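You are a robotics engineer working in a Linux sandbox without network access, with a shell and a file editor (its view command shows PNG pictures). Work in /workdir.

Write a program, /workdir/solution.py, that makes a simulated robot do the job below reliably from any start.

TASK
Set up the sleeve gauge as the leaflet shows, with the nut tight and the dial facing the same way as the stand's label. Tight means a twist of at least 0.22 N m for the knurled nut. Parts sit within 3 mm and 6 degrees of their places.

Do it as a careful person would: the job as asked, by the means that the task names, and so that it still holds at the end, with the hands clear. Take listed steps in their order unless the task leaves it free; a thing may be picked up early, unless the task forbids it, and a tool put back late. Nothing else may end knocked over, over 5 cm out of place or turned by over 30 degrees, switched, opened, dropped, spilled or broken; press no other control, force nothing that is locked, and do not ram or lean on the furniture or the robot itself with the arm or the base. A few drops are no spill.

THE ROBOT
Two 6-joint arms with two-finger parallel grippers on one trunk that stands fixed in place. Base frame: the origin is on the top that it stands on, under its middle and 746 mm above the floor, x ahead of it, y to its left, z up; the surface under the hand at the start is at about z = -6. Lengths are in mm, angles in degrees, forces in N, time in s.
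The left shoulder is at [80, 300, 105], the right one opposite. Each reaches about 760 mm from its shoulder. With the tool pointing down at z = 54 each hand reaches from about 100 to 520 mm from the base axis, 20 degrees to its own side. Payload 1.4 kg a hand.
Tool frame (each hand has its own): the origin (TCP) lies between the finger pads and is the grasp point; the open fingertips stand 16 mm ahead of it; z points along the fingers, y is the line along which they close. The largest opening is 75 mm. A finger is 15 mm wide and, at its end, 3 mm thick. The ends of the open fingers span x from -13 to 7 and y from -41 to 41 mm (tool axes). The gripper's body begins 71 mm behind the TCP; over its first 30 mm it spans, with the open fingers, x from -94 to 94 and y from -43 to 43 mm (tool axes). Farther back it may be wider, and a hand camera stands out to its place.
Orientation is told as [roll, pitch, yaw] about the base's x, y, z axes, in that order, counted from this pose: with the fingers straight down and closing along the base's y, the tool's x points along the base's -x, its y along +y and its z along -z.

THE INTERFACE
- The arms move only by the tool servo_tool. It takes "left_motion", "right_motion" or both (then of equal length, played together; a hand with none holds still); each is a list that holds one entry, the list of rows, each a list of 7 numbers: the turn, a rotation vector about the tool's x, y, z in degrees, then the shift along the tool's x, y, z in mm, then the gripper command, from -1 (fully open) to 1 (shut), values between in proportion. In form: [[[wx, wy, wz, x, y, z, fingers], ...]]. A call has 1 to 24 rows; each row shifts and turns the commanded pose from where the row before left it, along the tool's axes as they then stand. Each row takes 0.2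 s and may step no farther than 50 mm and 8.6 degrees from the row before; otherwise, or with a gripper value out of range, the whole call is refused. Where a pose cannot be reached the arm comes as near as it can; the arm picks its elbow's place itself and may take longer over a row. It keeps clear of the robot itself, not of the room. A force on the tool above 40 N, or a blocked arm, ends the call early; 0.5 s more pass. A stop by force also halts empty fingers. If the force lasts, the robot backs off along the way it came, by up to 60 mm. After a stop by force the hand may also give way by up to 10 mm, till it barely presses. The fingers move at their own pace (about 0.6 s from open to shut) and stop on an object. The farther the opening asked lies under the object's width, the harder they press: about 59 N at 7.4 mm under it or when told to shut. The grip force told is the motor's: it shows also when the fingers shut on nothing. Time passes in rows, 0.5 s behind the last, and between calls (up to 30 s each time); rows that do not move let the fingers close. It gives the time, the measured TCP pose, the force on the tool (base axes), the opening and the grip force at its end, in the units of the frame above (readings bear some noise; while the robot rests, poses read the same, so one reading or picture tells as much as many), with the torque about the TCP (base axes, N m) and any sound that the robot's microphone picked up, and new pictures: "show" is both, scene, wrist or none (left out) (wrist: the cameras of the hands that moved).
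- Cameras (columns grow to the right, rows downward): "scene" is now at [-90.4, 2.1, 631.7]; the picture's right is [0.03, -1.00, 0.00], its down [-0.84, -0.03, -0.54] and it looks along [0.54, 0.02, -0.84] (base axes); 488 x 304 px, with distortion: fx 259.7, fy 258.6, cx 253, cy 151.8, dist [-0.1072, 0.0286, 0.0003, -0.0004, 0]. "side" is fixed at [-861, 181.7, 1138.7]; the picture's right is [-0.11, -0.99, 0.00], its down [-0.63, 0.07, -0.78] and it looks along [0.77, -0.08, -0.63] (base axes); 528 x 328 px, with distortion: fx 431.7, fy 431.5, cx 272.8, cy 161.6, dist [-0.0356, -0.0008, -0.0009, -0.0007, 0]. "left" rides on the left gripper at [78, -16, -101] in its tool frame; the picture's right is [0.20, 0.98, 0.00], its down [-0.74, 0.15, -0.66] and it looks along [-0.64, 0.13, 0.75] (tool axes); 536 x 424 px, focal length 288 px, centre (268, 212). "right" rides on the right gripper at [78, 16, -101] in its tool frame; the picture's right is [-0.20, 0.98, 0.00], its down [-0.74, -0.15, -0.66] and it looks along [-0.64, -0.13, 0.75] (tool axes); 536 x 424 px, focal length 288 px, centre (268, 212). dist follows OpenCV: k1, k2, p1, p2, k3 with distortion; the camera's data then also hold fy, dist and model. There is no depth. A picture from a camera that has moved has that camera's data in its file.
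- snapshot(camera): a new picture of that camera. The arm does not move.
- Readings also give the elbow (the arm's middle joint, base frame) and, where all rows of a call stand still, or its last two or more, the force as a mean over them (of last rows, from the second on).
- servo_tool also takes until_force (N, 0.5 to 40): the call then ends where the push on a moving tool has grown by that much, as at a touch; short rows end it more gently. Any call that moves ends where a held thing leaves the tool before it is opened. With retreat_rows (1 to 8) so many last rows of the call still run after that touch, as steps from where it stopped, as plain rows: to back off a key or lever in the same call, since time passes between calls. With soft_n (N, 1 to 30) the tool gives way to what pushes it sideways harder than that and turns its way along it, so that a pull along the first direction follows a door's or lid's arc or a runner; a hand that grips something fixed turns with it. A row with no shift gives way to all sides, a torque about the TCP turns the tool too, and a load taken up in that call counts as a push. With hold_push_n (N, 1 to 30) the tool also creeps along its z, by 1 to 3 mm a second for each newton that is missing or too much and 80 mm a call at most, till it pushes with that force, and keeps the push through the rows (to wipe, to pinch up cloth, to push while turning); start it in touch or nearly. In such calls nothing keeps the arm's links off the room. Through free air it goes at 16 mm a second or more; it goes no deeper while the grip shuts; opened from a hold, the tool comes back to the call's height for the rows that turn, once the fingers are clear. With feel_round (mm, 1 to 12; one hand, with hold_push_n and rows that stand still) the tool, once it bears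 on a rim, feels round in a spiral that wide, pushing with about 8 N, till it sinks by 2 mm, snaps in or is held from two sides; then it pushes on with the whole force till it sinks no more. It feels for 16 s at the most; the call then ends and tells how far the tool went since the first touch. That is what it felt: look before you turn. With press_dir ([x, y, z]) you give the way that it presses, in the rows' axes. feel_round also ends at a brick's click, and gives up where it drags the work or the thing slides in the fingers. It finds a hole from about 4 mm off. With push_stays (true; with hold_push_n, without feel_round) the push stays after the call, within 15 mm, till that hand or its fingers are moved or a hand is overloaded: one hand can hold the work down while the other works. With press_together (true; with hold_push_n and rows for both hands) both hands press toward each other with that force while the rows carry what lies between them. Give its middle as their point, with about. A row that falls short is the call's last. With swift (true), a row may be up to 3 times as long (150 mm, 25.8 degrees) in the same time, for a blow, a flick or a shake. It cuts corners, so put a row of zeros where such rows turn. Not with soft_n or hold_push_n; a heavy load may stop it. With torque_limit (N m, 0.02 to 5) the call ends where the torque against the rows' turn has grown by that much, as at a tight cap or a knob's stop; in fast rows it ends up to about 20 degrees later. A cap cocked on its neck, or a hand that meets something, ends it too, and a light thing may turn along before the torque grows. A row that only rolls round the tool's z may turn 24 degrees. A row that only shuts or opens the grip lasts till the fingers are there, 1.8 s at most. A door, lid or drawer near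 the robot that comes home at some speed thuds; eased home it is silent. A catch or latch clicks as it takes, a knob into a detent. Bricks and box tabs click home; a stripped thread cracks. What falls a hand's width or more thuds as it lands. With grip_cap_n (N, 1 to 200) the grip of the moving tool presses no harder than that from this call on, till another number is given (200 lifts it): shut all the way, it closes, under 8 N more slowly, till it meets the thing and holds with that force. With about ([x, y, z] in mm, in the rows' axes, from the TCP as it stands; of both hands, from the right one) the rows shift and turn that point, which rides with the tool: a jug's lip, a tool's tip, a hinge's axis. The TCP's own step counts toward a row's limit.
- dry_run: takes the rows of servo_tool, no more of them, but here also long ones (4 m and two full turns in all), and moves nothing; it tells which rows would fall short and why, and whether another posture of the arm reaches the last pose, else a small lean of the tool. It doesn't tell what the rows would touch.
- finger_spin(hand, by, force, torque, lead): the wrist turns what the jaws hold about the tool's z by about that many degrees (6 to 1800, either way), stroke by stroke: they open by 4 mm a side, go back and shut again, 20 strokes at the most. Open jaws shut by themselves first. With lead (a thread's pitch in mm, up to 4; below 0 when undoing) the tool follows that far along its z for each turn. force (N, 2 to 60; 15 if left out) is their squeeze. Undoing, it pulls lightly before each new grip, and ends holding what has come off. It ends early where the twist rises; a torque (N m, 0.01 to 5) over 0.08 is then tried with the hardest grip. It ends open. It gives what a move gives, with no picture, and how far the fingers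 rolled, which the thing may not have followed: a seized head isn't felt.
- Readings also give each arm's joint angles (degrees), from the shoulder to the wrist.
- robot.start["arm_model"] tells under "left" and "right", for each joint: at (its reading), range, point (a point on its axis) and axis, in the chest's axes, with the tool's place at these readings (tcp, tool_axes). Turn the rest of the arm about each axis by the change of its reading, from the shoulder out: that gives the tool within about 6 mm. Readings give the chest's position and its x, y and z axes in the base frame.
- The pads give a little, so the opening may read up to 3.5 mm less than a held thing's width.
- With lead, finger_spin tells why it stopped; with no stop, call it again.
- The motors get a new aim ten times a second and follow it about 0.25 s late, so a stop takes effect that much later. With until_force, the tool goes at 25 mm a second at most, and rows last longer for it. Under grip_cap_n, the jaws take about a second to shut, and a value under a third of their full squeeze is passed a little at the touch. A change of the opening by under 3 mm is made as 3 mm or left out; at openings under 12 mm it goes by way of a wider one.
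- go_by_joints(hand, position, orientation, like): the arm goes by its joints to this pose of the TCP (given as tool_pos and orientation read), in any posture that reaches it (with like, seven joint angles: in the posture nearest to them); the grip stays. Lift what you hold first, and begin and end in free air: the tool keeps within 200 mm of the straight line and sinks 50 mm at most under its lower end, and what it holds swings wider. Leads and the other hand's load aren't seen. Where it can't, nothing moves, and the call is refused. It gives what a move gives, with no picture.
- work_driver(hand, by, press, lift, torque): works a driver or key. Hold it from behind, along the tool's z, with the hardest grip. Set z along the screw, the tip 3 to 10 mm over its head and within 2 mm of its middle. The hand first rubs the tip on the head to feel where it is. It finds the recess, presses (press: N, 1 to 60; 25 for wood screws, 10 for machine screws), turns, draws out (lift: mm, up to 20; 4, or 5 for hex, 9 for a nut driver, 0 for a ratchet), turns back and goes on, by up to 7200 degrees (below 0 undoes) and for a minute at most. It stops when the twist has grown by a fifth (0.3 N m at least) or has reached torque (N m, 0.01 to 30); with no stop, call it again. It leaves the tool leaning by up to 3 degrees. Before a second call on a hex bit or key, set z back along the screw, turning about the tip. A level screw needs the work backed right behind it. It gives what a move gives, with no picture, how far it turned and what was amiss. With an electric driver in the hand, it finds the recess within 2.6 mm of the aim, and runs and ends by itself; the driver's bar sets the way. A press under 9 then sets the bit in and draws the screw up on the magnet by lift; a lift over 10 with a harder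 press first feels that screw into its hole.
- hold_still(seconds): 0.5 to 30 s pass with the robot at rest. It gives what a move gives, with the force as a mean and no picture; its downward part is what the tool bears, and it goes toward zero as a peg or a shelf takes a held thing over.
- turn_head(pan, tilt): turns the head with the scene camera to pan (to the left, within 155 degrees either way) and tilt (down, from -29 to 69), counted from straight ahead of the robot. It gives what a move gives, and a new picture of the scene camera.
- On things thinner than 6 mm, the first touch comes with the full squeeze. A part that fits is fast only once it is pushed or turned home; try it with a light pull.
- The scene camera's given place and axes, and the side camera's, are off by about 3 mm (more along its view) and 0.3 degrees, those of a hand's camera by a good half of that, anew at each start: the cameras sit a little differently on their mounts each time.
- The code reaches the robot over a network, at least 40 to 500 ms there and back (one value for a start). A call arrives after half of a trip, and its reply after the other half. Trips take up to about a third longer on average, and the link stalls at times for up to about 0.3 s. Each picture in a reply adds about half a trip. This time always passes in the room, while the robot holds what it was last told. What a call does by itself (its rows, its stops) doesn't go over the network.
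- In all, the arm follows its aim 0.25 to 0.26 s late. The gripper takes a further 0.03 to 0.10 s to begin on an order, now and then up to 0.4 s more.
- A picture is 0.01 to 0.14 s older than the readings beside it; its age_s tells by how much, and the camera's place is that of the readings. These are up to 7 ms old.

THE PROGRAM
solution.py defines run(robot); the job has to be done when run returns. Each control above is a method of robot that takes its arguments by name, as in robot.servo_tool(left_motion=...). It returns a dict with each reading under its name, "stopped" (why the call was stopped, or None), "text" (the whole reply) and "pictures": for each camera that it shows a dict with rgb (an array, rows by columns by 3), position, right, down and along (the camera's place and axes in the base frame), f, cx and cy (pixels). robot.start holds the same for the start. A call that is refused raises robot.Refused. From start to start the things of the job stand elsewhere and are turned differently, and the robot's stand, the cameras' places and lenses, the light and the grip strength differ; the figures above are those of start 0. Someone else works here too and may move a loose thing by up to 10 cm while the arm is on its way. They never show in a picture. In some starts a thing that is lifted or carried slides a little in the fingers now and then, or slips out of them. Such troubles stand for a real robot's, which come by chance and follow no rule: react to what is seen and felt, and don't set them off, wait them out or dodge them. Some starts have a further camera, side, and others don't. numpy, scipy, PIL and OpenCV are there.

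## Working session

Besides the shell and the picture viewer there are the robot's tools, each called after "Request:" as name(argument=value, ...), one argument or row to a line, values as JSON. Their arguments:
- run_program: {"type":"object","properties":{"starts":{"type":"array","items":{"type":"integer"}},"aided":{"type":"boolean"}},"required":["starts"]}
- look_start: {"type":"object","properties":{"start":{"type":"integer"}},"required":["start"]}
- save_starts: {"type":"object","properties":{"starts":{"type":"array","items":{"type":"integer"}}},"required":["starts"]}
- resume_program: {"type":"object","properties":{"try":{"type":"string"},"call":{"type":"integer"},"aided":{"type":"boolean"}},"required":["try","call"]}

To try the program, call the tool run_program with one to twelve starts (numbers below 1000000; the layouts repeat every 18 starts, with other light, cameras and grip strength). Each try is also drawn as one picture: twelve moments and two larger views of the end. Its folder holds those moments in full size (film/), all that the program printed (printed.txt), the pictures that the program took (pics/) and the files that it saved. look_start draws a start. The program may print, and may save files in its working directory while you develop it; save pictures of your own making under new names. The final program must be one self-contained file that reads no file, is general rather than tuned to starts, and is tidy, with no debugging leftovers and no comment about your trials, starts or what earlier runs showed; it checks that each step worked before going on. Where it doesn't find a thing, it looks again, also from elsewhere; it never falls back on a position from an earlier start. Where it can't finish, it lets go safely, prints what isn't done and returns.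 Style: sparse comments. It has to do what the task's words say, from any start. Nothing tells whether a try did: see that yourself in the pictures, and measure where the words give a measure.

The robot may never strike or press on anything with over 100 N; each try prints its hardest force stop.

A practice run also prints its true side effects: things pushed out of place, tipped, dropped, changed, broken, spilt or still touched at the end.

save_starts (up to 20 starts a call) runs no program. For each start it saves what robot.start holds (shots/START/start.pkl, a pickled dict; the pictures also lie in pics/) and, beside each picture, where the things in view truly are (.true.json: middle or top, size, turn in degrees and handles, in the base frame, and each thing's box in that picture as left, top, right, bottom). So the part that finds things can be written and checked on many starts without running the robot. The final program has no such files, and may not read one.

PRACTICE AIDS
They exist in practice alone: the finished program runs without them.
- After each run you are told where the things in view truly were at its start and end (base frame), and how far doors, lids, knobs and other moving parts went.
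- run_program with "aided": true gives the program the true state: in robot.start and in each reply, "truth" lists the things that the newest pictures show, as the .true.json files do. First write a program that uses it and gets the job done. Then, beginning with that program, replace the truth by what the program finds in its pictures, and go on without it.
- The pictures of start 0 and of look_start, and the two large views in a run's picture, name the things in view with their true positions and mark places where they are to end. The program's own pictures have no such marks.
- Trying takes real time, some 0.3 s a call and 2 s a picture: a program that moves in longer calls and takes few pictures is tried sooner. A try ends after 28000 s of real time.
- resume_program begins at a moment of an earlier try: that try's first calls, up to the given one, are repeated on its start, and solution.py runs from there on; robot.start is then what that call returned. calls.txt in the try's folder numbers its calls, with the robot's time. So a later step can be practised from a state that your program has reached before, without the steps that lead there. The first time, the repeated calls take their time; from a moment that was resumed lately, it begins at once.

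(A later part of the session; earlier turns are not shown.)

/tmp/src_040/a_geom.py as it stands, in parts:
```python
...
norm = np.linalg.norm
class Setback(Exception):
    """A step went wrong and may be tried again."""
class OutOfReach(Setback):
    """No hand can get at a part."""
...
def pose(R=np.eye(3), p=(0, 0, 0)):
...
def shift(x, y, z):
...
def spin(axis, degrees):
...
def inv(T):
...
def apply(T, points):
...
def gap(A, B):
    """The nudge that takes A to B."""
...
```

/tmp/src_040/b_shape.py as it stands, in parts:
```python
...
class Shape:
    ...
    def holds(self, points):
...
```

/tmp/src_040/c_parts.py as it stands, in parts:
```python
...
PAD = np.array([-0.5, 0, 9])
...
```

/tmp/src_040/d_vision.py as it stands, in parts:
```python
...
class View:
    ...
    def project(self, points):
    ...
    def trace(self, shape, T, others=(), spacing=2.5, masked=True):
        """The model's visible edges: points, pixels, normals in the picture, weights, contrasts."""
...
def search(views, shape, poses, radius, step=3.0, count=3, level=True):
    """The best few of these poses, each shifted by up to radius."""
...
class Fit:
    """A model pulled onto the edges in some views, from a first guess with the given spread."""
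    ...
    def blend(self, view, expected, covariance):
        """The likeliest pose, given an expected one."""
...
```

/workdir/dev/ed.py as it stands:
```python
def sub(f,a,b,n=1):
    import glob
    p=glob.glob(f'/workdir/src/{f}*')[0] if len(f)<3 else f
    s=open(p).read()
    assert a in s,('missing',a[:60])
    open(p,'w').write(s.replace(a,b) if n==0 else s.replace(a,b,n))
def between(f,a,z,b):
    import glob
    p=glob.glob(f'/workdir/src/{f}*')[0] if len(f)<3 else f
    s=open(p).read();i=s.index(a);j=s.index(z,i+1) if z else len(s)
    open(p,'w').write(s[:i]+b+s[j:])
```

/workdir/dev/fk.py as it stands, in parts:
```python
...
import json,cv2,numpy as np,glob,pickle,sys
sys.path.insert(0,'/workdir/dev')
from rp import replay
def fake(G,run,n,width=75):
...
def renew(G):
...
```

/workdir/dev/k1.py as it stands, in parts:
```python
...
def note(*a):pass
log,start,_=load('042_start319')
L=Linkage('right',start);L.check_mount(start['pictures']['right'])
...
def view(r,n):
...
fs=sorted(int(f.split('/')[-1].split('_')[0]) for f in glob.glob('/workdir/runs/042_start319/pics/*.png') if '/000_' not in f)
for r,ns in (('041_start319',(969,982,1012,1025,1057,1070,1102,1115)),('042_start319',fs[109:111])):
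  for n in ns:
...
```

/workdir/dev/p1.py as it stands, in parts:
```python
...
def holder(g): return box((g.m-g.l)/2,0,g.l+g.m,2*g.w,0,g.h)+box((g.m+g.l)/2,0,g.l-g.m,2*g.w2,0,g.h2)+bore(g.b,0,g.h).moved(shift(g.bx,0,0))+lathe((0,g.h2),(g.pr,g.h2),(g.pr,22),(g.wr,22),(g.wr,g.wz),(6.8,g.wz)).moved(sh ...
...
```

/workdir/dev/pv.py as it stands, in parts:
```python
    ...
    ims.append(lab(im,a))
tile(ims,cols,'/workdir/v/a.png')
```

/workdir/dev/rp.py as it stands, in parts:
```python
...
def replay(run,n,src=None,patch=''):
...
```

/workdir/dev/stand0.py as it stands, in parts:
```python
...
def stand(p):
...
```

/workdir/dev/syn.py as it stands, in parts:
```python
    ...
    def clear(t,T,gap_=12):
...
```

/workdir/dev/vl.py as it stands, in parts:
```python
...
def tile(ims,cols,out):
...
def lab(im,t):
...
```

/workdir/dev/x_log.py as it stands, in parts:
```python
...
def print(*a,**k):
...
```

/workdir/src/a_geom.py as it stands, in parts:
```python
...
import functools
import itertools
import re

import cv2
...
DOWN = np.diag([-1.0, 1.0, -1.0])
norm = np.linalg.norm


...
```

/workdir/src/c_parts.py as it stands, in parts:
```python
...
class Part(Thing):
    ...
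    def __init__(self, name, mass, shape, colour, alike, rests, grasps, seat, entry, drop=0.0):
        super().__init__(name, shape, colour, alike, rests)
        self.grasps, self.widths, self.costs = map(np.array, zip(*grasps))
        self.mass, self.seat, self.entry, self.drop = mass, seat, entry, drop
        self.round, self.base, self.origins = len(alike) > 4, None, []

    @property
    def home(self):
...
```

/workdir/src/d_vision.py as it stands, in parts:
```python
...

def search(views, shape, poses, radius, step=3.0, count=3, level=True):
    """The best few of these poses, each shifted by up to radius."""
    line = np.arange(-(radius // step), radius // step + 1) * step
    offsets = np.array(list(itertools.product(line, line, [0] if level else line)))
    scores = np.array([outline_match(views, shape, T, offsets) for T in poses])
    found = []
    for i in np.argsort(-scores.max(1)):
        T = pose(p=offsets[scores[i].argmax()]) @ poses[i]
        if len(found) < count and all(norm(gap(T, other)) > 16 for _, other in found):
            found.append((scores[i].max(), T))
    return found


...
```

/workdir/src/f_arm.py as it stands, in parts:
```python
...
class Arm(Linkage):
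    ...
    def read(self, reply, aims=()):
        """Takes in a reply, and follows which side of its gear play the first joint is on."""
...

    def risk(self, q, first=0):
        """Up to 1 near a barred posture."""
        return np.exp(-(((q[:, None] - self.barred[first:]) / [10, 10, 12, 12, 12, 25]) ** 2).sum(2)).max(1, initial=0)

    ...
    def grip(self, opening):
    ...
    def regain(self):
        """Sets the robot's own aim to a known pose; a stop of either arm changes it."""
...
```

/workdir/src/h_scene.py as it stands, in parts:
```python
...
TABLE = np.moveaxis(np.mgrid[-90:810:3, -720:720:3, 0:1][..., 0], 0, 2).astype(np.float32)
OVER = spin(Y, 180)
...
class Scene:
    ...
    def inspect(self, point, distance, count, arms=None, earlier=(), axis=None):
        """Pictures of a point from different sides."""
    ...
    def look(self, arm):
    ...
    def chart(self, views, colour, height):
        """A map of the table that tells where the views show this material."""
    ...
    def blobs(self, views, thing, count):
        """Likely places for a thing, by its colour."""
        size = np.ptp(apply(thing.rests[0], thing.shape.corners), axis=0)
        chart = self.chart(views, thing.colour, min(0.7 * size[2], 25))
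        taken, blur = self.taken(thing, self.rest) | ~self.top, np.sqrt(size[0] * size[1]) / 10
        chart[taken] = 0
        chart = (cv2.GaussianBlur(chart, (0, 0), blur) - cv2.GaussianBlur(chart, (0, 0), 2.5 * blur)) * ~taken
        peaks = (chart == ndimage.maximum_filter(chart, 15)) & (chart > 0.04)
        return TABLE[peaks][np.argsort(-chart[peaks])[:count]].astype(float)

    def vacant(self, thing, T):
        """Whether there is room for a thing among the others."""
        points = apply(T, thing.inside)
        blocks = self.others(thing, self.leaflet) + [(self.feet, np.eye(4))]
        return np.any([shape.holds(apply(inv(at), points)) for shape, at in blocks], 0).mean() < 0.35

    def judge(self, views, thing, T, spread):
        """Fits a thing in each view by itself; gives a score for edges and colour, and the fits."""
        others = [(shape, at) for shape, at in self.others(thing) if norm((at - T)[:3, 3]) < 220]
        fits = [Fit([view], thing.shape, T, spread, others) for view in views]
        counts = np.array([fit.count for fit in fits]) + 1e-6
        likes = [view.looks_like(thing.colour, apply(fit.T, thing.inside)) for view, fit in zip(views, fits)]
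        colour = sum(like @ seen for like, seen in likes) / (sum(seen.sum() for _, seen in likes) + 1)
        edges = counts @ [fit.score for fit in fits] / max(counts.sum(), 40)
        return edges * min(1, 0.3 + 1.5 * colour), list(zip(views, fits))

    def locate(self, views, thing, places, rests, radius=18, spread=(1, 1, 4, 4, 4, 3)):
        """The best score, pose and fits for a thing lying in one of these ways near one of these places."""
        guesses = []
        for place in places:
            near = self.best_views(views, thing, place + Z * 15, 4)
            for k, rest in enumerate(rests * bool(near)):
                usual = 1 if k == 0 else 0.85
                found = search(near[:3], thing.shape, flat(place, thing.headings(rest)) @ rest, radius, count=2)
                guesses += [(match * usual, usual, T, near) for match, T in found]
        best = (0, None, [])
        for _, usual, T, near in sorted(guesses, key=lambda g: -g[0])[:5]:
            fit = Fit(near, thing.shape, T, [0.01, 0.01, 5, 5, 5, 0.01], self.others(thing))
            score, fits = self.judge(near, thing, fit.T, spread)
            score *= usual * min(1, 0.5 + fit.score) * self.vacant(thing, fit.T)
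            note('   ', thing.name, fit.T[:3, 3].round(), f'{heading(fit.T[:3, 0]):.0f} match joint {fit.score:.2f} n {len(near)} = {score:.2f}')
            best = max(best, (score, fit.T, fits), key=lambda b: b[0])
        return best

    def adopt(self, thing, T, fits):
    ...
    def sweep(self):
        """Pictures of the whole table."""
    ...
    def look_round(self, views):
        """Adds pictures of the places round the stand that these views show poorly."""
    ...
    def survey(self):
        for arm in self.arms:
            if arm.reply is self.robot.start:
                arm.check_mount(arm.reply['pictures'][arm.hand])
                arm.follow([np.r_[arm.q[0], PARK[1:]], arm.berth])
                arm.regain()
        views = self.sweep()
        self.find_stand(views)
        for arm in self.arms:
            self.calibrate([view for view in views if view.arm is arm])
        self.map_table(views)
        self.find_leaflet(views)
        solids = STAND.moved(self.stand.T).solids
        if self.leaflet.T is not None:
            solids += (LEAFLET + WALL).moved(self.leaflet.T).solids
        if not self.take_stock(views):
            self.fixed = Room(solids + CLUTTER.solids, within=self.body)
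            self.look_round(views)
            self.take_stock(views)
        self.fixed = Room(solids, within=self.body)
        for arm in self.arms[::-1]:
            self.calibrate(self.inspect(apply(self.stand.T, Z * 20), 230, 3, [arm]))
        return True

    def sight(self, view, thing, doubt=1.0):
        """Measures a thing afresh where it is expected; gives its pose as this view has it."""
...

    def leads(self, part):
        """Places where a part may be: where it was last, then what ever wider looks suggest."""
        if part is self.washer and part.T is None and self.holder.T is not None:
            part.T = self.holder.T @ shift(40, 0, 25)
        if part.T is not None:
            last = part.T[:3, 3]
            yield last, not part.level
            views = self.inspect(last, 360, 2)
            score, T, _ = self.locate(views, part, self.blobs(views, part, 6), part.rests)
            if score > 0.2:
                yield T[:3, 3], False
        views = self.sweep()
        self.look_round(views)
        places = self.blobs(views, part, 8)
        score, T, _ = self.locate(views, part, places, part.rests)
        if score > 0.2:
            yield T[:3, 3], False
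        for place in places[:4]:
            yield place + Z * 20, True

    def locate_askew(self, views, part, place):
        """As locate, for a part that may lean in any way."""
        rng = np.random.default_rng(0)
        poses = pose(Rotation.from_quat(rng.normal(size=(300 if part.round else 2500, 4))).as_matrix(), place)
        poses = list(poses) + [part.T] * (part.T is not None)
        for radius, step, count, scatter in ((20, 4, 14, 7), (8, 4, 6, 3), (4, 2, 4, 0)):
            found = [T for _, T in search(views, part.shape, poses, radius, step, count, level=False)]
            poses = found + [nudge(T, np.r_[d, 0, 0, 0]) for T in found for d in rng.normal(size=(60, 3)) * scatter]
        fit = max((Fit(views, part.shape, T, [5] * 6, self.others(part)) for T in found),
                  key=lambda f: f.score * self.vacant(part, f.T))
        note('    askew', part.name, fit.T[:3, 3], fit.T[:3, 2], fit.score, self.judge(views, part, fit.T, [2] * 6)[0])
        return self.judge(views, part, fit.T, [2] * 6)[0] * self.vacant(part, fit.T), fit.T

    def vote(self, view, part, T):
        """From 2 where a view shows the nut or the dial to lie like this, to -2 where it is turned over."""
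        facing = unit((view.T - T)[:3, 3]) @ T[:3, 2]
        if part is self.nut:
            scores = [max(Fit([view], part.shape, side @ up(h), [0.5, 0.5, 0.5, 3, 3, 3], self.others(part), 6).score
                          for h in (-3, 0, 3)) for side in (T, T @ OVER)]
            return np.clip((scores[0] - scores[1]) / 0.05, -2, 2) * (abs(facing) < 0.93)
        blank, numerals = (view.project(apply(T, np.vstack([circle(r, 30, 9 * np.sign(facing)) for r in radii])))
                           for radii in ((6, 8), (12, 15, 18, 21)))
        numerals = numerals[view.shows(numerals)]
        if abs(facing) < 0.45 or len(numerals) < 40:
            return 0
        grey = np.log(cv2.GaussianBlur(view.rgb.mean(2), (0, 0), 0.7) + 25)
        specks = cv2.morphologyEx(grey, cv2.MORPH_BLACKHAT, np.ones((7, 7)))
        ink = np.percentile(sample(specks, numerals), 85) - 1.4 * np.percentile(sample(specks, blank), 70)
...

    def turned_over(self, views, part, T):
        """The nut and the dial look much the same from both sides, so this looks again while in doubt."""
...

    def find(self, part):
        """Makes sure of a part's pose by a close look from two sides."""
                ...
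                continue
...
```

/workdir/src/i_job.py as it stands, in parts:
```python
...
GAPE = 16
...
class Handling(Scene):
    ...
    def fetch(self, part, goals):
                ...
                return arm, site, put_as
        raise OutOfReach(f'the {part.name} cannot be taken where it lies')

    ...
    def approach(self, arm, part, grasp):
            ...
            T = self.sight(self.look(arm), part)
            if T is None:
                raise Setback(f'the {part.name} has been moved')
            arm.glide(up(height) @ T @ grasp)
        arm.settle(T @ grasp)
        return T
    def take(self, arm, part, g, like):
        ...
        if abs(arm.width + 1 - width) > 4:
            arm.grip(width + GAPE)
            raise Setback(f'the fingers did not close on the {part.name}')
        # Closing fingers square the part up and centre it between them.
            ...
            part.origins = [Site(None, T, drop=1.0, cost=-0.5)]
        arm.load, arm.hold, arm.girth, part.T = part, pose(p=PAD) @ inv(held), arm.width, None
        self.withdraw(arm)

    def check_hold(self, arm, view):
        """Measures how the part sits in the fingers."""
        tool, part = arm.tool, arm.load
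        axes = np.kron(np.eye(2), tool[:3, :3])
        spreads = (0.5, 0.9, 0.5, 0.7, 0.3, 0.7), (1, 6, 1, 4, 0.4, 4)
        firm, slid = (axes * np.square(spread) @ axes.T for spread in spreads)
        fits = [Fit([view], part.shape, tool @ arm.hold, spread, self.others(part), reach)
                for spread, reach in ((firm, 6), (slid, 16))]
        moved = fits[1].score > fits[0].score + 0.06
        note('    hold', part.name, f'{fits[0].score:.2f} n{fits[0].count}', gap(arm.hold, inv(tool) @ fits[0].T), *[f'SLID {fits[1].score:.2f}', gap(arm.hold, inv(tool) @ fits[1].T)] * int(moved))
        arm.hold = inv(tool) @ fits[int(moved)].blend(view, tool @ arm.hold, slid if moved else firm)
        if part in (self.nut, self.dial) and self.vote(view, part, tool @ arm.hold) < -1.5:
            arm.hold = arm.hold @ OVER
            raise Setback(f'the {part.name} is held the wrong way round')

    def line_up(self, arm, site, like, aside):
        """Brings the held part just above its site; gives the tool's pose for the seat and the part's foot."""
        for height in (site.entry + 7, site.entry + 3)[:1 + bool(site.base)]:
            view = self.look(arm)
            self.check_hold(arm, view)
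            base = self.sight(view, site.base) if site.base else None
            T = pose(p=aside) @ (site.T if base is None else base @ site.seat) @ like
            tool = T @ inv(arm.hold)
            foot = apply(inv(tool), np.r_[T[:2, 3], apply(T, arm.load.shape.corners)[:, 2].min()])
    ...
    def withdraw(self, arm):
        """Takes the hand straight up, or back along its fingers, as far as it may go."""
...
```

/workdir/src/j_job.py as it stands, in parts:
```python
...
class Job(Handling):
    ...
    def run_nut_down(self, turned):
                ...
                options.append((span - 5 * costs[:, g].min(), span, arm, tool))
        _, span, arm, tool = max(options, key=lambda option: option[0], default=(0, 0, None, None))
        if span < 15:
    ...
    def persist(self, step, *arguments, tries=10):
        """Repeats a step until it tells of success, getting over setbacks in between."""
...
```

```bash
cd /workdir && cat > /tmp/e.py <<'E'
import sys;sys.path.insert(0,'/workdir/dev')
from ed import *
sub('d','''def search(views, shape, poses, radius, step=3.0, count=3, level=True):
    """The best few of these poses, each shifted by up to radius."""
    line = np.arange(-(radius // step), radius // step + 1) * step
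    offsets = np.array(list(itertools.product(line, line, [0] if level else line)))
''','''def search(views, shape, poses, radius, step=3.0, count=3, axes=(X, Y)):
    """The best few of these poses, each shifted by up to radius along the axes."""
    line = np.arange(-(radius // step), radius // step + 1) * step
    offsets = np.array(list(itertools.product(line, repeat=len(axes)))) @ axes
''')
sub('h','count, level=False)]','count, (X, Y, Z))]')
between('i','    def check_hold','    def line_up','''    def check_hold(self, arm, view):
        """Measures how the part sits in the fingers; it may have slid a little, or far."""
        tool, part, others = arm.tool, arm.load, self.others(arm.load)
        T, axes = tool @ arm.hold, np.kron(np.eye(2), tool[:3, :3])
        spreads = (0.5, 0.9, 0.5, 0.7, 0.3, 0.7), (1, 6, 1, 4, 0.4, 4)
        firm, slid = (axes * np.square(spread) @ axes.T for spread in spreads)

        def trial(guess, spread, reach, handicap):
            fit = Fit([view], part.shape, guess, spread, others, reach)
            return fit.score - handicap, fit.blend(view, guess, spread)
        trials = [trial(T, firm, 6, 0), trial(T, slid, 16, 0.06)]
        if max(trials, key=first)[0] < 0.5:
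            slides = pose(p=np.mgrid[-20:21:10, 0:1, -20:21:10].reshape(3, -1, 1).T + PAD)
            poses = (tool @ slides @ spin(Y, np.arange(-42, 43, 6)[:, None]) @ pose(p=-PAD) @ arm.hold)
            guesses = search([view], part.shape, poses.reshape(-1, 4, 4), 6, 1.5, 6, tool[:3, [0, 2]].T)
            trials += [trial(guess, slid, 8, 0.12) for _, guess in guesses]
        note('    hold', part.name, f'{trials[0][0]:.2f} n0', [round(float(t[0]), 2) for t in trials[1:]], gap(arm.hold, inv(tool) @ max(trials, key=first)[1]), 'SLID' * int(max(trials, key=first)[0] > trials[0][0]))
        arm.hold = inv(tool) @ max(trials, key=first)[1]
        if part in (self.nut, self.dial) and self.vote(view, part, tool @ arm.hold) < -1.5:
            arm.hold = arm.hold @ OVER
            raise Setback(f'the {part.name} is held the wrong way round')

''')
sub('i','poses = (tool @ slides @ spin(Y, np.arange(-42, 43, 6)[:, None]) @ pose(p=-PAD) @ arm.hold)','poses = tool @ slides @ spin(Y, np.arange(-42, 43, 6)[:, None]) @ pose(p=-PAD) @ arm.hold')
sub('a','import itertools\n','import itertools\nimport operator\n')
sub('a','norm = np.linalg.norm\n','norm, first = np.linalg.norm, operator.itemgetter(0)\n')
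sub('h','best = max(best, (score, fit.T, fits), key=lambda b: b[0])','best = max(best, (score, fit.T, fits), key=first)')
sub('j','key=lambda option: option[0], default','key=first, default')
sub('f','''def risk(self, q, first=0):''','''def risk(self, q, since=0):''')
sub('f','self.barred[first:]','self.barred[since:]')
E
python /tmp/e.py; grep -n "first" src/*.py | grep -v key=first | cut -c1-140; cat > dev/k6.py <<'E'
from fk import *
import time,operator
G=replay('042_start319',846);G['first']=operator.itemgetter(0);renew(G);job=G['job'];arm=job.arms[1];globals().update({k:G[k] for k in ('inv','apply')})
h0=arm.hold
for n in (969,982,1012,1025,1057,1115):
    v=fake(G,'041_start319',n,17.5);t=time.time();job.check_hold(arm,v);t=time.time()-t
    B=job.sight(v,job.stand);R=inv(B)@arm.tool@arm.hold;print(n,round(t,1),'tip',apply(R,[0,-55,0])-[-50,0,67],R[:3,1].round(2).tolist(),'pad',apply(inv(arm.hold),G['PAD']))
E
OMP_NUM_THREADS=1 timeout 550 python dev/k6.py
```

```text
src/a_geom.py:21:norm, first = np.linalg.norm, operator.itemgetter(0)
src/c_parts.py:186:    """Balls (x, y, z, radius) that fill the hand, the six at the fingertips first."""
src/d_vision.py:134:    """A model pulled onto the edges in some views, from a first guess with the given spread."""
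src/f_arm.py:46:        """Takes in a reply, and follows which side of its gear play the first joint is on."""
src/j_job.py:94:        note('  strokes', arm.hand, span, 'tilt', angle(tool[:3, 2], -Z).round(), 'first', turned)
    hold dial 0.30 n0 [0.33, 0.71, 0.53, 0.57, 0.54, 0.42, 0.57] [-0.   3.3  0.  19.3  0.  19.4] SLID
    sight stand 0.78 n153 [-0.1  0.  -0.   0.5 -0.2 -0.5] 
969 0.7 tip [-15.4   1.9  13. ] [0.05, -0.01, 1.0] pad [26.8 12.7 -0.6]
    hold dial 0.81 n0 [0.71] [ 0.  -0.   0.   0.  -0.  -0.1] 
    sight stand 0.78 n175 [-0.  -0.   0.1 -0.9  0.6 -0.5] 
982 0.1 tip [-18.3   1.2  -0.3] [-0.07, -0.07, 0.99] pad [26.8 12.6 -0.6]
    hold dial 0.84 n0 [0.74] [-0.   2.2 -0.1  0.7 -0.1  0.1] 
    sight stand 0.79 n182 [-0.  -0.  -0.1  0.8 -0.2 -0.2] 
1012 0.1 tip [-18.5   1.6  -4.4] [-0.03, -0.04, 1.0] pad [26.9 13.3 -0.7]
    hold dial 0.82 n0 [0.73] [ 0.1  0.5  0.   0.2 -0.  -0. ] 
    sight stand 0.77 n184 [-0.   0.   0.1 -1.1  1.  -0.1] 
1025 0.1 tip [-19.6   1.3  -2.7] [-0.03, -0.06, 1.0] pad [26.9 13.4 -0.6]
    hold dial 0.82 n0 [0.74] [ 0.   0.3 -0.   0.1  0.  -0.1] 
    sight stand 0.79 n186 [-0.   0.  -0.1  0.6  0.  -0. ] 
1057 0.1 tip [-19.7   3.4  -4. ] [-0.01, -0.04, 1.0] pad [26.9 13.5 -0.6]
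    hold dial 0.83 n0 [0.74] [ 0.1 -0.1 -0.1  0.  -0.  -0.1] 
    sight stand 0.79 n179 [ 0.   0.   0.2 -1.1  1.4  0. ] 
1115 0.1 tip [-22.9   2.3  -2.4] [0.0, -0.05, 1.0] pad [26.9 13.3 -0.6]
```

```bash
cd /workdir && cat > /tmp/e.py <<'E'
import sys;sys.path.insert(0,'/workdir/dev')
from ed import *
sub('i','np.mgrid[-20:21:10, 0:1, -20:21:10]','np.mgrid[-30:31:10, 0:1, -30:31:10]')
sub('i','''arm.width, None
        self.withdraw(arm)
''','''arm.width, None
        self.withdraw(arm)
        self.check_hold(arm, self.look(arm))
''')
sub('i','''            arm.grip(width + GAPE)
            raise Setback(f'the fingers did not''','''            part.letdowns.append(T[:3, 3])
            arm.grip(width + GAPE)
            raise Setback(f'the fingers did not''')
sub('i','''        raise OutOfReach(f'the {part.name} cannot''','''        part.letdowns.append(part.T[:3, 3])
        raise OutOfReach(f'the {part.name} cannot''')
sub('i','''            if T is None:
                raise Setback(f'the {part.name} has been moved')''','''            if T is None:
                part.letdowns.append(part.T[:3, 3])
                raise Setback(f'the {part.name} is not where it was seen')''')
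sub('c','''        self.round, self.base, self.origins = len(alike) > 4, None, []
''','''        self.round, self.base, self.origins = len(alike) > 4, None, []
        self.haunts, self.letdowns = [], []  # where it has been, and where a hand went for it in vain
''')
sub('h','''        chart[taken] = 0
''','''        if self.leaflet.T is not None:
            taken |= apply(inv(self.leaflet.T), TABLE)[..., 1] > 20
        chart[taken] = 0
''')
between('h','    def leads','    def locate_askew','''    def landing(self, part, point):
        """Where a part comes to lie if it falls straight down from a point."""
        line = point - np.outer(np.arange(0, max(1, point[2]), 2), Z)
        struck = np.any([shape.holds(apply(inv(T), line)) for shape, T in self.others(part)], 0)
        return np.r_[point[:2], min(point[2], line[struck, 2].max(initial=0) + 20)]

    def hints(self, views, part):
        """Places where these views may show a part."""
        places = self.blobs(views, part, 8)
        score, T, _ = self.locate(views, part, places, part.rests)
        return [T[:3, 3] for _ in range(int(score > 0.2))] + list(places[:4] + Z * 20)

    def leads(self, part):
        """Places where a part may be: where it was last, then what ever wider looks suggest."""
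        earlier = part.haunts[::-1]
        if part.T is not None:
            last = part.T[:3, 3]
            earlier = [place for place in earlier if norm(place - last) > 30]
            part.haunts = earlier[::-1] + [last]
            yield last
            yield from (place for place in self.hints(self.inspect(last, 360, 2), part)[:2] if norm(place - last) < 300)
        yield from earlier[:2]
        views = self.sweep()
        self.look_round(views)
        yield from self.hints(views, part)
        if self.holder.T is not None:
            yield from apply(self.holder.T, [(30, 0, 25), (-35, 0, 45)])
        yield from apply(self.stand.T, list(itertools.product((-70, 0, 60), (-38, 38), [15])))

''')
between('h','    def find(self',None,'''    def examine(self, part, place):
        """A close look at a place; gives score, pose, views and, unless the part leans, the fits."""
        if not (views := self.inspect(place, 210, 2)):
            return 0, pose(p=place), views, []
        rests = part.rests
        if part.T is not None and part.level:
            rests = [shift(*-part.T[:2, 3], 0) @ part.T] + rests
        score, T, fits = self.locate(views, part, [place * [1, 1, 0]], rests, 24)
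        if score < 0.45 or not part.level:
            third = self.inspect(place, 260, 1, earlier=views)
            tilted_score, tilted = self.locate_askew(views + third, part, place)
            if T is None or tilted_score - 0.08 > score:
                return tilted_score - 0.08, tilted, views, []
        return score, T, views, fits

    def find(self, part):
        """Makes sure of a part's pose; a faint match has to beat those at all other leads."""
        if part is self.washer and part.T is None and self.holder.T is not None:
            part.T = self.holder.T @ shift(40, 0, 25)
        finds = []
        for place in self.leads(part):
            score, T, views, fits = self.examine(part, place)
            trust = score * 0.85 ** sum(norm(T[:3, 3] - point) < 20 for point in part.letdowns)
            note('    lead', part.name, place.round(), f'{score:.2f} {trust:.2f}', bool(fits))
            finds.append((trust * (score > 0.32), T, views, fits))
            if trust > (0.36 if len(finds) == 1 else 0.42):
                break
        trust, T, views, fits = max(finds, key=first)
        if not trust:
            raise Setback(f'the {part.name} is not in sight')
        part.T, part.level = T, bool(fits)
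        over = self.turned_over(views, part, T)
        if fits and over:
            self.adopt(part, T @ OVER, self.judge(views, part, T @ OVER, (1, 1, 4, 4, 4, 3))[1])
        elif fits:
            self.adopt(part, T, fits)
        elif over:
            part.T = Fit(views, part.shape, T @ OVER, [3] * 6, self.others(part)).T
        return True
''')
E
python /tmp/e.py; grep -n "load.T" src/*.py
```

```text
src/f_arm.py:62:            load.T, load.level, self.load = self.tool @ self.hold, False, None
src/i_job.py:218:        arm.load.T, arm.load.level, arm.load = T, True, None
```

```bash
cd /workdir && cat > /tmp/e.py <<'E'
import sys;sys.path.insert(0,'/workdir/dev')
from ed import *
sub('h','''            last = part.T[:3, 3]
            earlier''','''            last = part.T[:3, 3] if part.level else self.landing(part, part.T[:3, 3])
            earlier''')
sub('h','''        return [T[:3, 3] for _ in range(int(score > 0.2))] + list(places[:4] + Z * 20)
''','''        return ([T[:3, 3]] if score > 0.2 else []) + list(places[:4] + Z * 20)
''')
E
python /tmp/e.py; cat > dev/k4.py <<'E'
from fk import *
import time,operator,itertools
G=replay('042_start323',412);G['first']=operator.itemgetter(0);renew(G);job=G['job'];w=job.washer;G['note']=lambda *a:0
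print(job.landing(w,w.T[:3,3]+[0,0,80]),job.landing(w,w.T[:3,3]+[0,60,80]),job.landing(w,w.T[:3,3]+[100,0,80]))
w.T=None
print(job.hints([fake(G,'041_start323',n) for n in (526,530)],w))
S=[fake(G,'041_start323',n) for n in (538,541,544,548,551,554,557,565,568,571,575,578,581,584)]
print(job.hints(S,w))
for ns,places in (((588,592,596),[(45,-12,20),(20,0,20)]),((612,615,620),[(384,81,20),(350,70,37),(330,50,50)]),((629,632,637),[(384,81,20),(350,70,37),(330,50,50)]),((654,657,660),[(384,81,20),(350,70,37),(330,50,50)])):
    V=[fake(G,'041_start323',n) for n in ns]
    for p in places:
      for part in (w,job.nut):
        s,T=job.locate_askew(V,part,np.array(p,float));print(ns[0],part.name,round(s,2),T[:3,3].round(),end='; ')
      print()
E
OMP_NUM_THREADS=1 timeout 550 python dev/k4.py
```

```text
[ 381.5 -280.7   45. ] [ 381.5 -220.7   49. ] [ 481.5 -280.7   20. ]
[array([414., -45.,  20.])]
[array([ 45., -12.,  20.]), array([741., -93.,  20.]), array([384.,  81.,  20.]), array([ 324., -123.,   20.])]
588 washer 0.43 [46. -9. -5.]; 588 nut 0.37 [49. -9. 33.]; 
588 washer 0.41 [ 42. -12.  56.]; 588 nut 0.37 [ 45. -10.  45.]; 
612 washer 0.69 [378.  59. -15.]; 612 nut 0.47 [364.  92.  -8.]; 
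612 washer 0.55 [374.  78.   9.]; 612 nut 0.28 [336.  66.  58.]; 
612 washer 0.0 [331.  36.  67.]; 612 nut 0.3 [338.  60.  67.]; 
629 washer 0.5 [371.  96.   6.]; 629 nut 0.49 [365.  90.  -5.]; 
629 washer 0.45 [372.  90.   7.]; 629 nut 0.34 [363.  99.  12.]; 
629 washer 0.3 [305.  64.  61.]; 629 nut 0.29 [347.  33.  77.]; 
654 washer 0.31 [376.  71.   2.]; 654 nut 0.59 [373.  59.  -0.]; 
654 washer 0.31 [376.  75.   4.]; 654 nut 0.66 [369.  77.   2.]; 
654 washer 0.52 [339.  63.  60.]; 654 nut 0.29 [343.  61.  67.]; 
```

```bash
cd /workdir && cat > /tmp/e.py <<'E'
import sys;sys.path.insert(0,'/workdir/dev')
from ed import *
sub('h','''        return np.any([shape.holds(apply(inv(at), points)) for shape, at in blocks], 0).mean() < 0.35
''','''        buried = [shape.holds(apply(inv(at), points)) for shape, at in blocks] + [points[:, 2] < -2]
        return np.any(buried, 0).mean() < 0.35 and points[:, 2].min() > -5
''')
sub('h','''        edges = counts @ [fit.score for fit in fits] / max(counts.sum(), 40)
''','''        unhidden = sum(len(view.trace(thing.shape, fit.T)[0]) for view, fit in zip(views, fits))
        edges = counts @ [fit.score for fit in fits] / max(counts.sum(), 0.6 * unhidden, 40)
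''')
sub('h','''        return self.judge(views, part, fit.T, [2] * 6)[0] * self.vacant(part, fit.T), fit.T
''','''        score = min(self.judge(views, part, fit.T, [2] * 6)[0], fit.score + 0.12)
        return score * self.vacant(part, fit.T), fit.T
''')
E
python /tmp/e.py; sed -i "s/G\['note'\]=lambda \*a:0/G['note']=lambda *a:a[0]=='    askew' and print('(%.2f %.2f)'%a[-2:],end=' ')/" dev/k4.py; OMP_NUM_THREADS=1 timeout 550 python dev/k4.py; grep -h askew runs/0[34]*/notes.txt runs/02[6-9]*/notes.txt | awk '$NF>0.44{printf "%s %.2f %.2f; ", $3,$(NF-1),$NF}'
```

```text
[ 381.5 -280.7   45. ] [ 381.5 -220.7   49. ] [ 481.5 -280.7   20. ]
[array([414., -45.,  20.])]
[array([ 45., -12.,  20.]), array([741., -93.,  20.]), array([384.,  81.,  20.]), array([ 324., -123.,   20.])]
(0.52 0.43) 588 washer 0.0 [46. -9. -5.]; (0.34 0.37) 588 nut 0.37 [49. -9. 33.]; 
(0.40 0.41) 588 washer 0.41 [ 42. -12.  56.]; (0.36 0.37) 588 nut 0.37 [ 45. -10.  45.]; 
(0.52 0.57) 612 washer 0.57 [379.  61.  10.]; (0.66 0.23) 612 nut 0.0 [364.  92.  -8.]; 
(0.49 0.55) 612 washer 0.55 [374.  78.   9.]; (0.23 0.28) 612 nut 0.28 [336.  66.  58.]; 
(0.63 0.00) 612 washer 0.0 [331.  36.  67.]; (0.31 0.30) 612 nut 0.3 [338.  60.  67.]; 
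(0.46 0.48) 629 washer 0.0 [372.  93.   6.]; (0.31 0.32) 629 nut 0.32 [364.  91.  27.]; 
(0.47 0.48) 629 washer 0.0 [372.  89.   6.]; (0.32 0.34) 629 nut 0.34 [363.  99.  12.]; 
(0.32 0.26) 629 washer 0.26 [305.  64.  61.]; (0.23 0.29) 629 nut 0.29 [347.  33.  77.]; 
(0.51 0.31) 654 washer 0.0 [376.  71.   2.]; (0.18 0.29) 654 nut 0.29 [391.  48.  45.]; 
(0.47 0.32) 654 washer 0.0 [375.  77.   3.]; (0.29 0.29) 654 nut 0.29 [377.  34.  31.]; 
(0.37 0.52) 654 washer 0.49 [339.  63.  60.]; (0.27 0.29) 654 nut 0.29 [343.  61.  67.]; 
= 0.00 0.00; line 0.00 0.00; = 0.00 0.00; line 0.00 0.00; = 0.00 0.00; line 0.00 0.00; = 0.00 0.00; line 0.00 0.00; = 0.00 0.00; line 0.00 0.00; = 0.00 0.00; line 0.00 0.00; = 0.00 0.00; line 0.00 0.00; = 0.00 0.00; line 0.00 0.00; = 0.00 0.00; line 0.00 0.00; = 0.00 0.00; line 0.00 0.00; gauge 0.69 0.80; washer 0.64 0.66; vee 0.42 0.45; vee 0.51 0.62; sleeve 0.70 0.77; dial 0.51 0.47; dial 0.52 0.50; dial 0.70 0.70; dial 0.67 0.66; dial 0.72 0.73; dial 0.71 0.73; dial 0.61 0.63; dial 0.71 0.72; dial 0.66 0.67; dial 0.60 0.66; dial 0.69 0.68; dial 0.60 0.68; dial 0.57 0.62; nut 0.55 0.60; dial 0.56 0.63; dial 0.64 0.70; dial 0.53 0.68; spacer 0.71 0.73; dial 0.54 0.58; dial 0.00 0.00; dial 0.00 0.00; vee 0.00 0.00; sleeve 0.00 0.00; spacer 0.00 0.00; vee 0.00 0.00; vee 0.00 0.00; dial 0.00 0.00; spacer 0.00 0.00; dial 0.00 0.00; spacer 0.00 0.00; gauge 0.00 0.00; 
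```

```bash
cd /workdir && cat > dev/k4b.py <<'E'
from fk import *
import time,operator,itertools
from vl import tile,lab
G=replay('042_start323',412);G['first']=operator.itemgetter(0);renew(G);job=G['job'];w=job.washer;G['note']=lambda *a:0
w.T=None;ims=[]
for ns,p in (((612,615,620),(384,81,20)),((654,657,660),(330,50,50)),((588,592,596),(20,0,20))):
    V=[fake(G,'041_start323',n) for n in ns]
    s,T=job.locate_askew(V,w,np.array(p,float));print(s,T[:3,2])
    for v,f in job.judge(V,w,T,[2]*6)[1]:
        im=cv2.resize(v.rgb[:,:,::-1].astype(np.uint8),None,fx=2,fy=2);c=(v.project(T[:3,3])*2).astype(int)+150
        for u in (v.trace(w.shape,f.T,job.others(w))[1]*2).round().astype(int): im[u[1],u[0]]=(0,255,0)
        ims.append(lab(np.pad(im,((150,150),(150,150),(0,0)))[c[1]-120:c[1]+120,c[0]-120:c[0]+120].copy(),f'{f.score:.2f} {f.count}'))
tile(ims,5,'/workdir/v/a.png')
E
OMP_NUM_THREADS=1 timeout 550 python dev/k4b.py
```

```text
0.5720637666876847 [1.  0.3 0.1]
0.4864502857783848 [-0.2  0.9  0.3]
0.40745969359495765 [-0.9  0.2  0.4]
```

View /workdir/v/a.png

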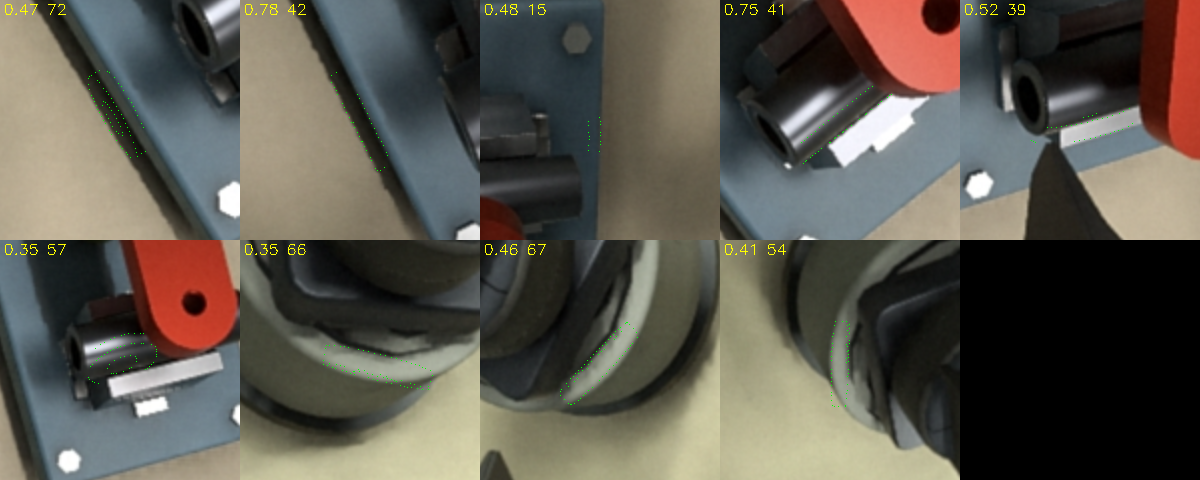

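```bash
cd /workdir && cat > /tmp/e.py <<'E'
import sys;sys.path.insert(0,'/workdir/dev')
from ed import *
sub('h','''        unhidden = sum(len(view.trace(thing.shape, fit.T)[0]) for view, fit in zip(views, fits))
        edges = counts @ [fit.score for fit in fits] / max(counts.sum(), 0.6 * unhidden, 40)
''','''        edges = counts @ [fit.score for fit in fits] / max(counts.sum(), 40)
''')
between('h','        fit = max((Fit(views, part.shape, T, [5] * 6','    def vote','''        # A pose that shows few edges, being hidden or seen end on, is too easy to match.
        usual = np.median([sum(len(view.trace(part.shape, T)[0]) for view in views) for T in tumbled[:15]])
        fits = [Fit(views, part.shape, T, [5] * 6, self.others(part)) for T in found]
        shares = [min(1, fit.count / (0.8 * usual + 1)) * self.vacant(part, fit.T) for fit in fits]
        fit, share = max(zip(fits, shares), key=lambda pair: pair[0].score * pair[1])
        note('    askew', part.name, fit.T[:3, 3], fit.T[:3, 2], round(share, 2), fit.score, self.judge(views, part, fit.T, [2] * 6)[0])
        return self.judge(views, part, fit.T, [2] * 6)[0] * share, fit.T

''')
sub('h','''        poses = pose(Rotation.from_quat(rng.normal(size=(300 if part.round else 2500, 4))).as_matrix(), place)
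        poses = list(poses) +''','''        tumbled = pose(Rotation.from_quat(rng.normal(size=(300 if part.round else 2500, 4))).as_matrix(), place)
        poses = list(tumbled) +''')
E
python /tmp/e.py; sed -i "s/(%.2f %.2f)'%a\[-2:\]/(%.2f %.2f %.2f)'%a[-3:]/; s/for ns,places in (/for ns,places in (((518,522,526),[(381,-280,25)]),/" dev/k4.py; OMP_NUM_THREADS=1 timeout 550 python dev/k4.py
```

```text
[ 381.5 -280.7   45. ] [ 381.5 -220.7   49. ] [ 481.5 -280.7   20. ]
[array([414., -45.,  20.])]
[array([ 45., -12.,  20.]), array([741., -93.,  20.]), array([384.,  81.,  20.]), array([ 324., -123.,   20.])]
(1.00 0.63 0.64) 518 washer 0.64 [ 364. -281.   25.]; (1.00 0.48 0.31) 518 nut 0.31 [ 368. -281.   19.]; 
(0.00 0.52 0.43) 588 washer 0.0 [46. -9. -5.]; (1.00 0.34 0.37) 588 nut 0.37 [49. -9. 33.]; 
(1.00 0.39 0.42) 588 washer 0.42 [ 39. -10.  48.]; (1.00 0.36 0.37) 588 nut 0.37 [ 45. -10.  45.]; 
(0.64 0.52 0.57) 612 washer 0.37 [379.  61.  10.]; (0.00 0.66 0.47) 612 nut 0.0 [364.  92.  -8.]; 
(0.58 0.49 0.55) 612 washer 0.32 [374.  78.   9.]; (0.92 0.23 0.28) 612 nut 0.25 [336.  66.  58.]; 
(0.68 0.28 0.26) 612 washer 0.17 [337.  65.  53.]; (0.96 0.31 0.30) 612 nut 0.29 [338.  60.  67.]; 
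(0.00 0.46 0.48) 629 washer 0.0 [372.  93.   6.]; (1.00 0.31 0.32) 629 nut 0.32 [364.  91.  27.]; 
(0.00 0.47 0.48) 629 washer 0.0 [372.  89.   6.]; (0.76 0.32 0.33) 629 nut 0.25 [363.  98.  14.]; 
(0.59 0.30 0.29) 629 washer 0.17 [310.  62.  63.]; (0.94 0.23 0.29) 629 nut 0.27 [347.  33.  77.]; 
(0.00 0.51 0.31) 654 washer 0.0 [376.  71.   2.]; (1.00 0.18 0.29) 654 nut 0.29 [391.  48.  45.]; 
(0.00 0.47 0.32) 654 washer 0.0 [375.  77.   3.]; (1.00 0.29 0.29) 654 nut 0.29 [377.  34.  31.]; 
(0.69 0.37 0.52) 654 washer 0.36 [339.  63.  60.]; (0.98 0.27 0.33) 654 nut 0.32 [343.  61.  67.]; 
```

```bash
cd /workdir
cat > dev/hy <<'F'
#!/bin/bash
cat > /workdir/solution.py <<E
import sys,os,operator,pickle,traceback
sys.path.insert(0,'/workdir/dev')
def run(robot):
    here=os.getcwd()
    from fk import replay,renew
    G=replay('$1',$2);os.chdir(here);G['first']=operator.itemgetter(0);note,fine=G['note'],G['fine'];renew(G);G['note'],G['fine']=note,fine
    G['_N']=open('notes.txt','w');G['_LOG'].clear();G['_pics'][0]=0;G['_FITS'].clear()
    job=G['job'];job.robot=G['_Rec'](robot)
    for p in job.parts: p.__dict__.setdefault('haunts',[]);p.__dict__.setdefault('letdowns',[])
    for a in job.arms:
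        a.robot=job.robot;a.read(robot.start);a.opening=0 if a.load else a.width;a.regain()
    for a in job.arms:
        if a.load: job.check_hold(a,job.look(a))
    job.troubled=True
    for p in job.parts:
        if p not in job.fitted:
            ok=job.persist(job.attempt,p);print(p.name,ok)
            if not ok or p.name=='${3:-dial}': break
            job.fitted.append(p)
    job.persist(job.stand_back,tries=3)
    pickle.dump((G['_LOG'],robot.start,G['_FITS']),open('log.pkl','wb'))
E
F
chmod +x dev/hy; python - <<'E'
import json
print(open('/workdir/runs/041_start323/calls.txt').read().split('\n')[470:495])
E
dev/hy 042_start323 412 washer
```

```text
['471 806.1 s servo_tool', '472 807.1 s servo_tool', '473 807.8 s dry_run', '474 811.6 s servo_tool', '475 815.3 s servo_tool', '476 816.3 s servo_tool', '477 817.3 s dry_run', '478 821.1 s servo_tool', '479 824.9 s servo_tool', '480 825.8 s servo_tool', '481 826.4 s dry_run', '482 831.2 s servo_tool', '483 836.1 s servo_tool', '484 837.0 s servo_tool', '485 837.6 s dry_run', '486 841.0 s servo_tool', '487 844.3 s servo_tool', '488 845.3 s go_by_joints', '489 845.7 s dry_run', '490 848.5 s servo_tool', '491 849.5 s servo_tool', '492 850.0 s dry_run', '493 852.7 s servo_tool', '494 853.7 s servo_tool', '495 854.2 s dry_run']
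```

Request:
resume_program(
  try="041_start323",
  call=476,
  aided=true,
)

```text
start 323: the program ran to its end; ended at 958 s after 80 calls; force stops 0; side effects: none; picture: runs/043_start323/film.png
truly, at the start (base frame, mm): vee block middle [148.0, 54.0, 7.0], turned 90.0 degrees; test sleeve middle [437.0, 317.0, 21.0], turned -115.0 degrees; brass spacer middle [322.0, 170.0, 20.0], turned -165.0 degrees; gauge arm middle [486.0, 2.0, -2.0], turned 72.0 degrees; thick washer middle [382.0, -280.0, 17.0], turned -97.0 degrees; dial gauge middle [179.0, -138.0, 1.0], turned -165.0 degrees; knurled nut middle [531.0, -202.0, 1.0], turned -36.0 degrees; sleeve rest middle [437.0, 317.0, 3.0], turned -115.0 degrees; dial holder middle [387.0, -240.0, 7.0], turned -97.0 degrees; leaflet middle [669.0, 126.0, 125.0], turned -73.0 degrees
truly, at the end (base frame, mm): vee block middle [320.0, 47.0, 29.0], turned 105.0 degrees; test sleeve middle [321.0, 47.0, 47.0], turned -75.0 degrees; brass spacer middle [339.0, -26.0, 42.0], turned 177.0 degrees; gauge arm middle [336.0, -13.0, 75.0], turned -76.0 degrees; thick washer middle [339.0, -25.0, 84.0], turned 149.0 degrees; dial gauge middle [179.0, -138.0, 1.0], turned -165.0 degrees; knurled nut middle [531.0, -202.0, 1.0], turned -36.0 degrees; sleeve rest middle [437.0, 316.0, 3.0], turned -115.0 degrees; dial holder middle [388.0, -239.0, 7.0], turned -97.0 degrees
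washer True
```

```bash
cd /workdir && dev/n 043_start323 | grep -v '~' | cut -c1-150 | head -24; dev/hy 042_start319 842
```

```text
[15/3] askew washer [364.5 -280.4 21.6] [0.5 0.1 -0.8] 1 0.5546871822439088 0.6072507073153152
[15/3] lead washer [381 -281 25.] 0.53 0.53 False
[15/3] plan washer right grasp 22 site 1 cost 6.4 pick 0.8 put 1.6
[24/4] sight washer 0.86 n90 [0 0 -0.8 1.2 0.1 0.3] 
[26/5] sight washer 0.81 n99 [0 -0.1 -1.1 1.2 0.1 -0.1] 
[34/5] grasp miss [-0.1 0.4 -0.1 0.2 0.2 0.6] tilt 15.0
[35/5] width 29.9
[38/6] hold washer 0.53 n0 [0.64] [0.1 -7.2 0 -2.7 -0.2 0.6] SLID
[41/7] hold washer 0.53 n0 [0.51] [0 0 0 0 0.2 0.1] 
[41/7] sight stand 0.73 n225 [0 0 0 -0.1 0.2 -0.5] 
[41/7] off [-0.4 -0.8 -0.3 1.1 -5.7 10.7]
[48/8] hold washer 0.64 n0 [0.65] [0 -0.1 0 1.3 0 -2.] SLID
[48/8] sight stand 0.72 n239 [0 -0.1 0 0.4 0.1 -0.2] 
[48/8] off [-0.5 0.6 0.5 -1.1 0.1 6.6]
[59/8] lowered washer 0.6 [-0.5 0.9 2.6] tilt 26.0
[75/10] sight stand 0.71 n291 [0 -0.1 0 0.3 -0.1 -0.1] 
[75/10] sight stand 0.63 n397 [-0.1 0 0 1 -0.7 -1.3] 
[75/10] seated washer 0.69 n162 [-0.1 0.3 0.5 0.1] 0.68 [0.5 -3.4 2.1 0.3 0.5 0.7]
```

Request:
resume_program(
  try="041_start319",
  call=903,
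  aided=true,
)

```text
start 319: the program ran to its end; ended at 1830 s after 115 calls; force stops 0; side effects: none; picture: runs/044_start319/film.png
truly, at the start (base frame, mm): vee block middle [290.0, 181.0, 10.0], turned -156.0 degrees; test sleeve middle [246.0, 312.0, 24.0], turned -109.0 degrees; brass spacer middle [371.0, 36.0, 22.0], turned 19.0 degrees; gauge arm middle [34.0, -144.0, 1.0], turned -149.0 degrees; thick washer middle [402.0, -257.0, 20.0], turned -52.0 degrees; dial gauge middle [181.0, -50.0, 17.0], turned 64.0 degrees; knurled nut middle [421.0, -19.0, 4.0], turned -22.0 degrees; dial holder middle [377.0, -225.0, 10.0], turned -52.0 degrees; sleeve rest middle [246.0, 312.0, 6.0], turned -109.0 degrees; leaflet middle [610.0, 7.0, 128.0], turned -97.0 degrees
truly, at the end (base frame, mm): vee block middle [262.0, 39.0, 32.0], turned -82.0 degrees; test sleeve middle [262.0, 39.0, 50.0], turned -82.0 degrees; brass spacer middle [272.0, -35.0, 44.0], turned 8.0 degrees; gauge arm middle [271.0, -23.0, 78.0], turned -82.0 degrees; dial gauge middle [263.0, 40.0, 107.0], turned -82.0 degrees; knurled nut middle [272.0, -35.0, 99.0], turned 23.0 degrees; sleeve rest middle [246.0, 312.0, 6.0], turned -109.0 degrees; dial holder middle [376.0, -225.0, 10.0], turned -52.0 degrees
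dial True
```

```bash
cd /workdir && dev/n 044_start319 | grep -v '~' | cut -c1-150 | grep -vE "sight|off"; python dev/pv.py 043_start323 3 2.4 170,110,370,280 6 7 8
```

```text
[3/1] hold dial 0.27 n0 [0.23, 0.6, 0.48, 0.45, 0.41, 0.32, 0.26] [2.1 2.7 1.1 19.4 -1.6 17.5] SLID
[13/2] hold dial 0.70 n0 [0.68] [0.2 0.5 0.2 0.2 -0.2 0.4] 
[18/3] hold dial 0.75 n0 [0.71] [0.1 0.2 0.2 0 -0.1 0.3] 
[32/3] lowered dial 1.8 [1.7 1.6 1.8] tilt 34.0
[43/5] lead dial [262 41 122.] 0.69 0.69 True
[53/7] votes dial [0 0 2 2.]
[53/7] plan dial right grasp 182 site 1 cost 5.8 pick 0.9 put 0.9
[68/9] grasp miss [-0.7 0.1 -0.2 0.6 -0.5 -0.2] tilt 27.0
[69/9] width 17.5
[72/10] hold dial 0.70 n0 [0.64] [-0.4 -0.4 -0.1 0.2 -0.1 0.] 
[75/11] hold dial 0.44 n0 [0.37, 0.64, 0.46, 0.4, 0.63, 0.36, 0.26] [0.2 -1.8 -0.3 2.4 0 5.4] SLID
[81/12] hold dial 0.72 n0 [0.66] [0 0.2 0 0 0 0.1] 
[94/12] lowered dial -0.4 [0 -0.3 -0.4] tilt 25.0
[104/14] seated dial 0.66 n406 [0.1 -0.4 -0.1 -0.] 0.70 [-0.1 0.6 0.2 -0.4 -0.1 -0.3]
[110/16] votes dial [0 0 2 2.]
```

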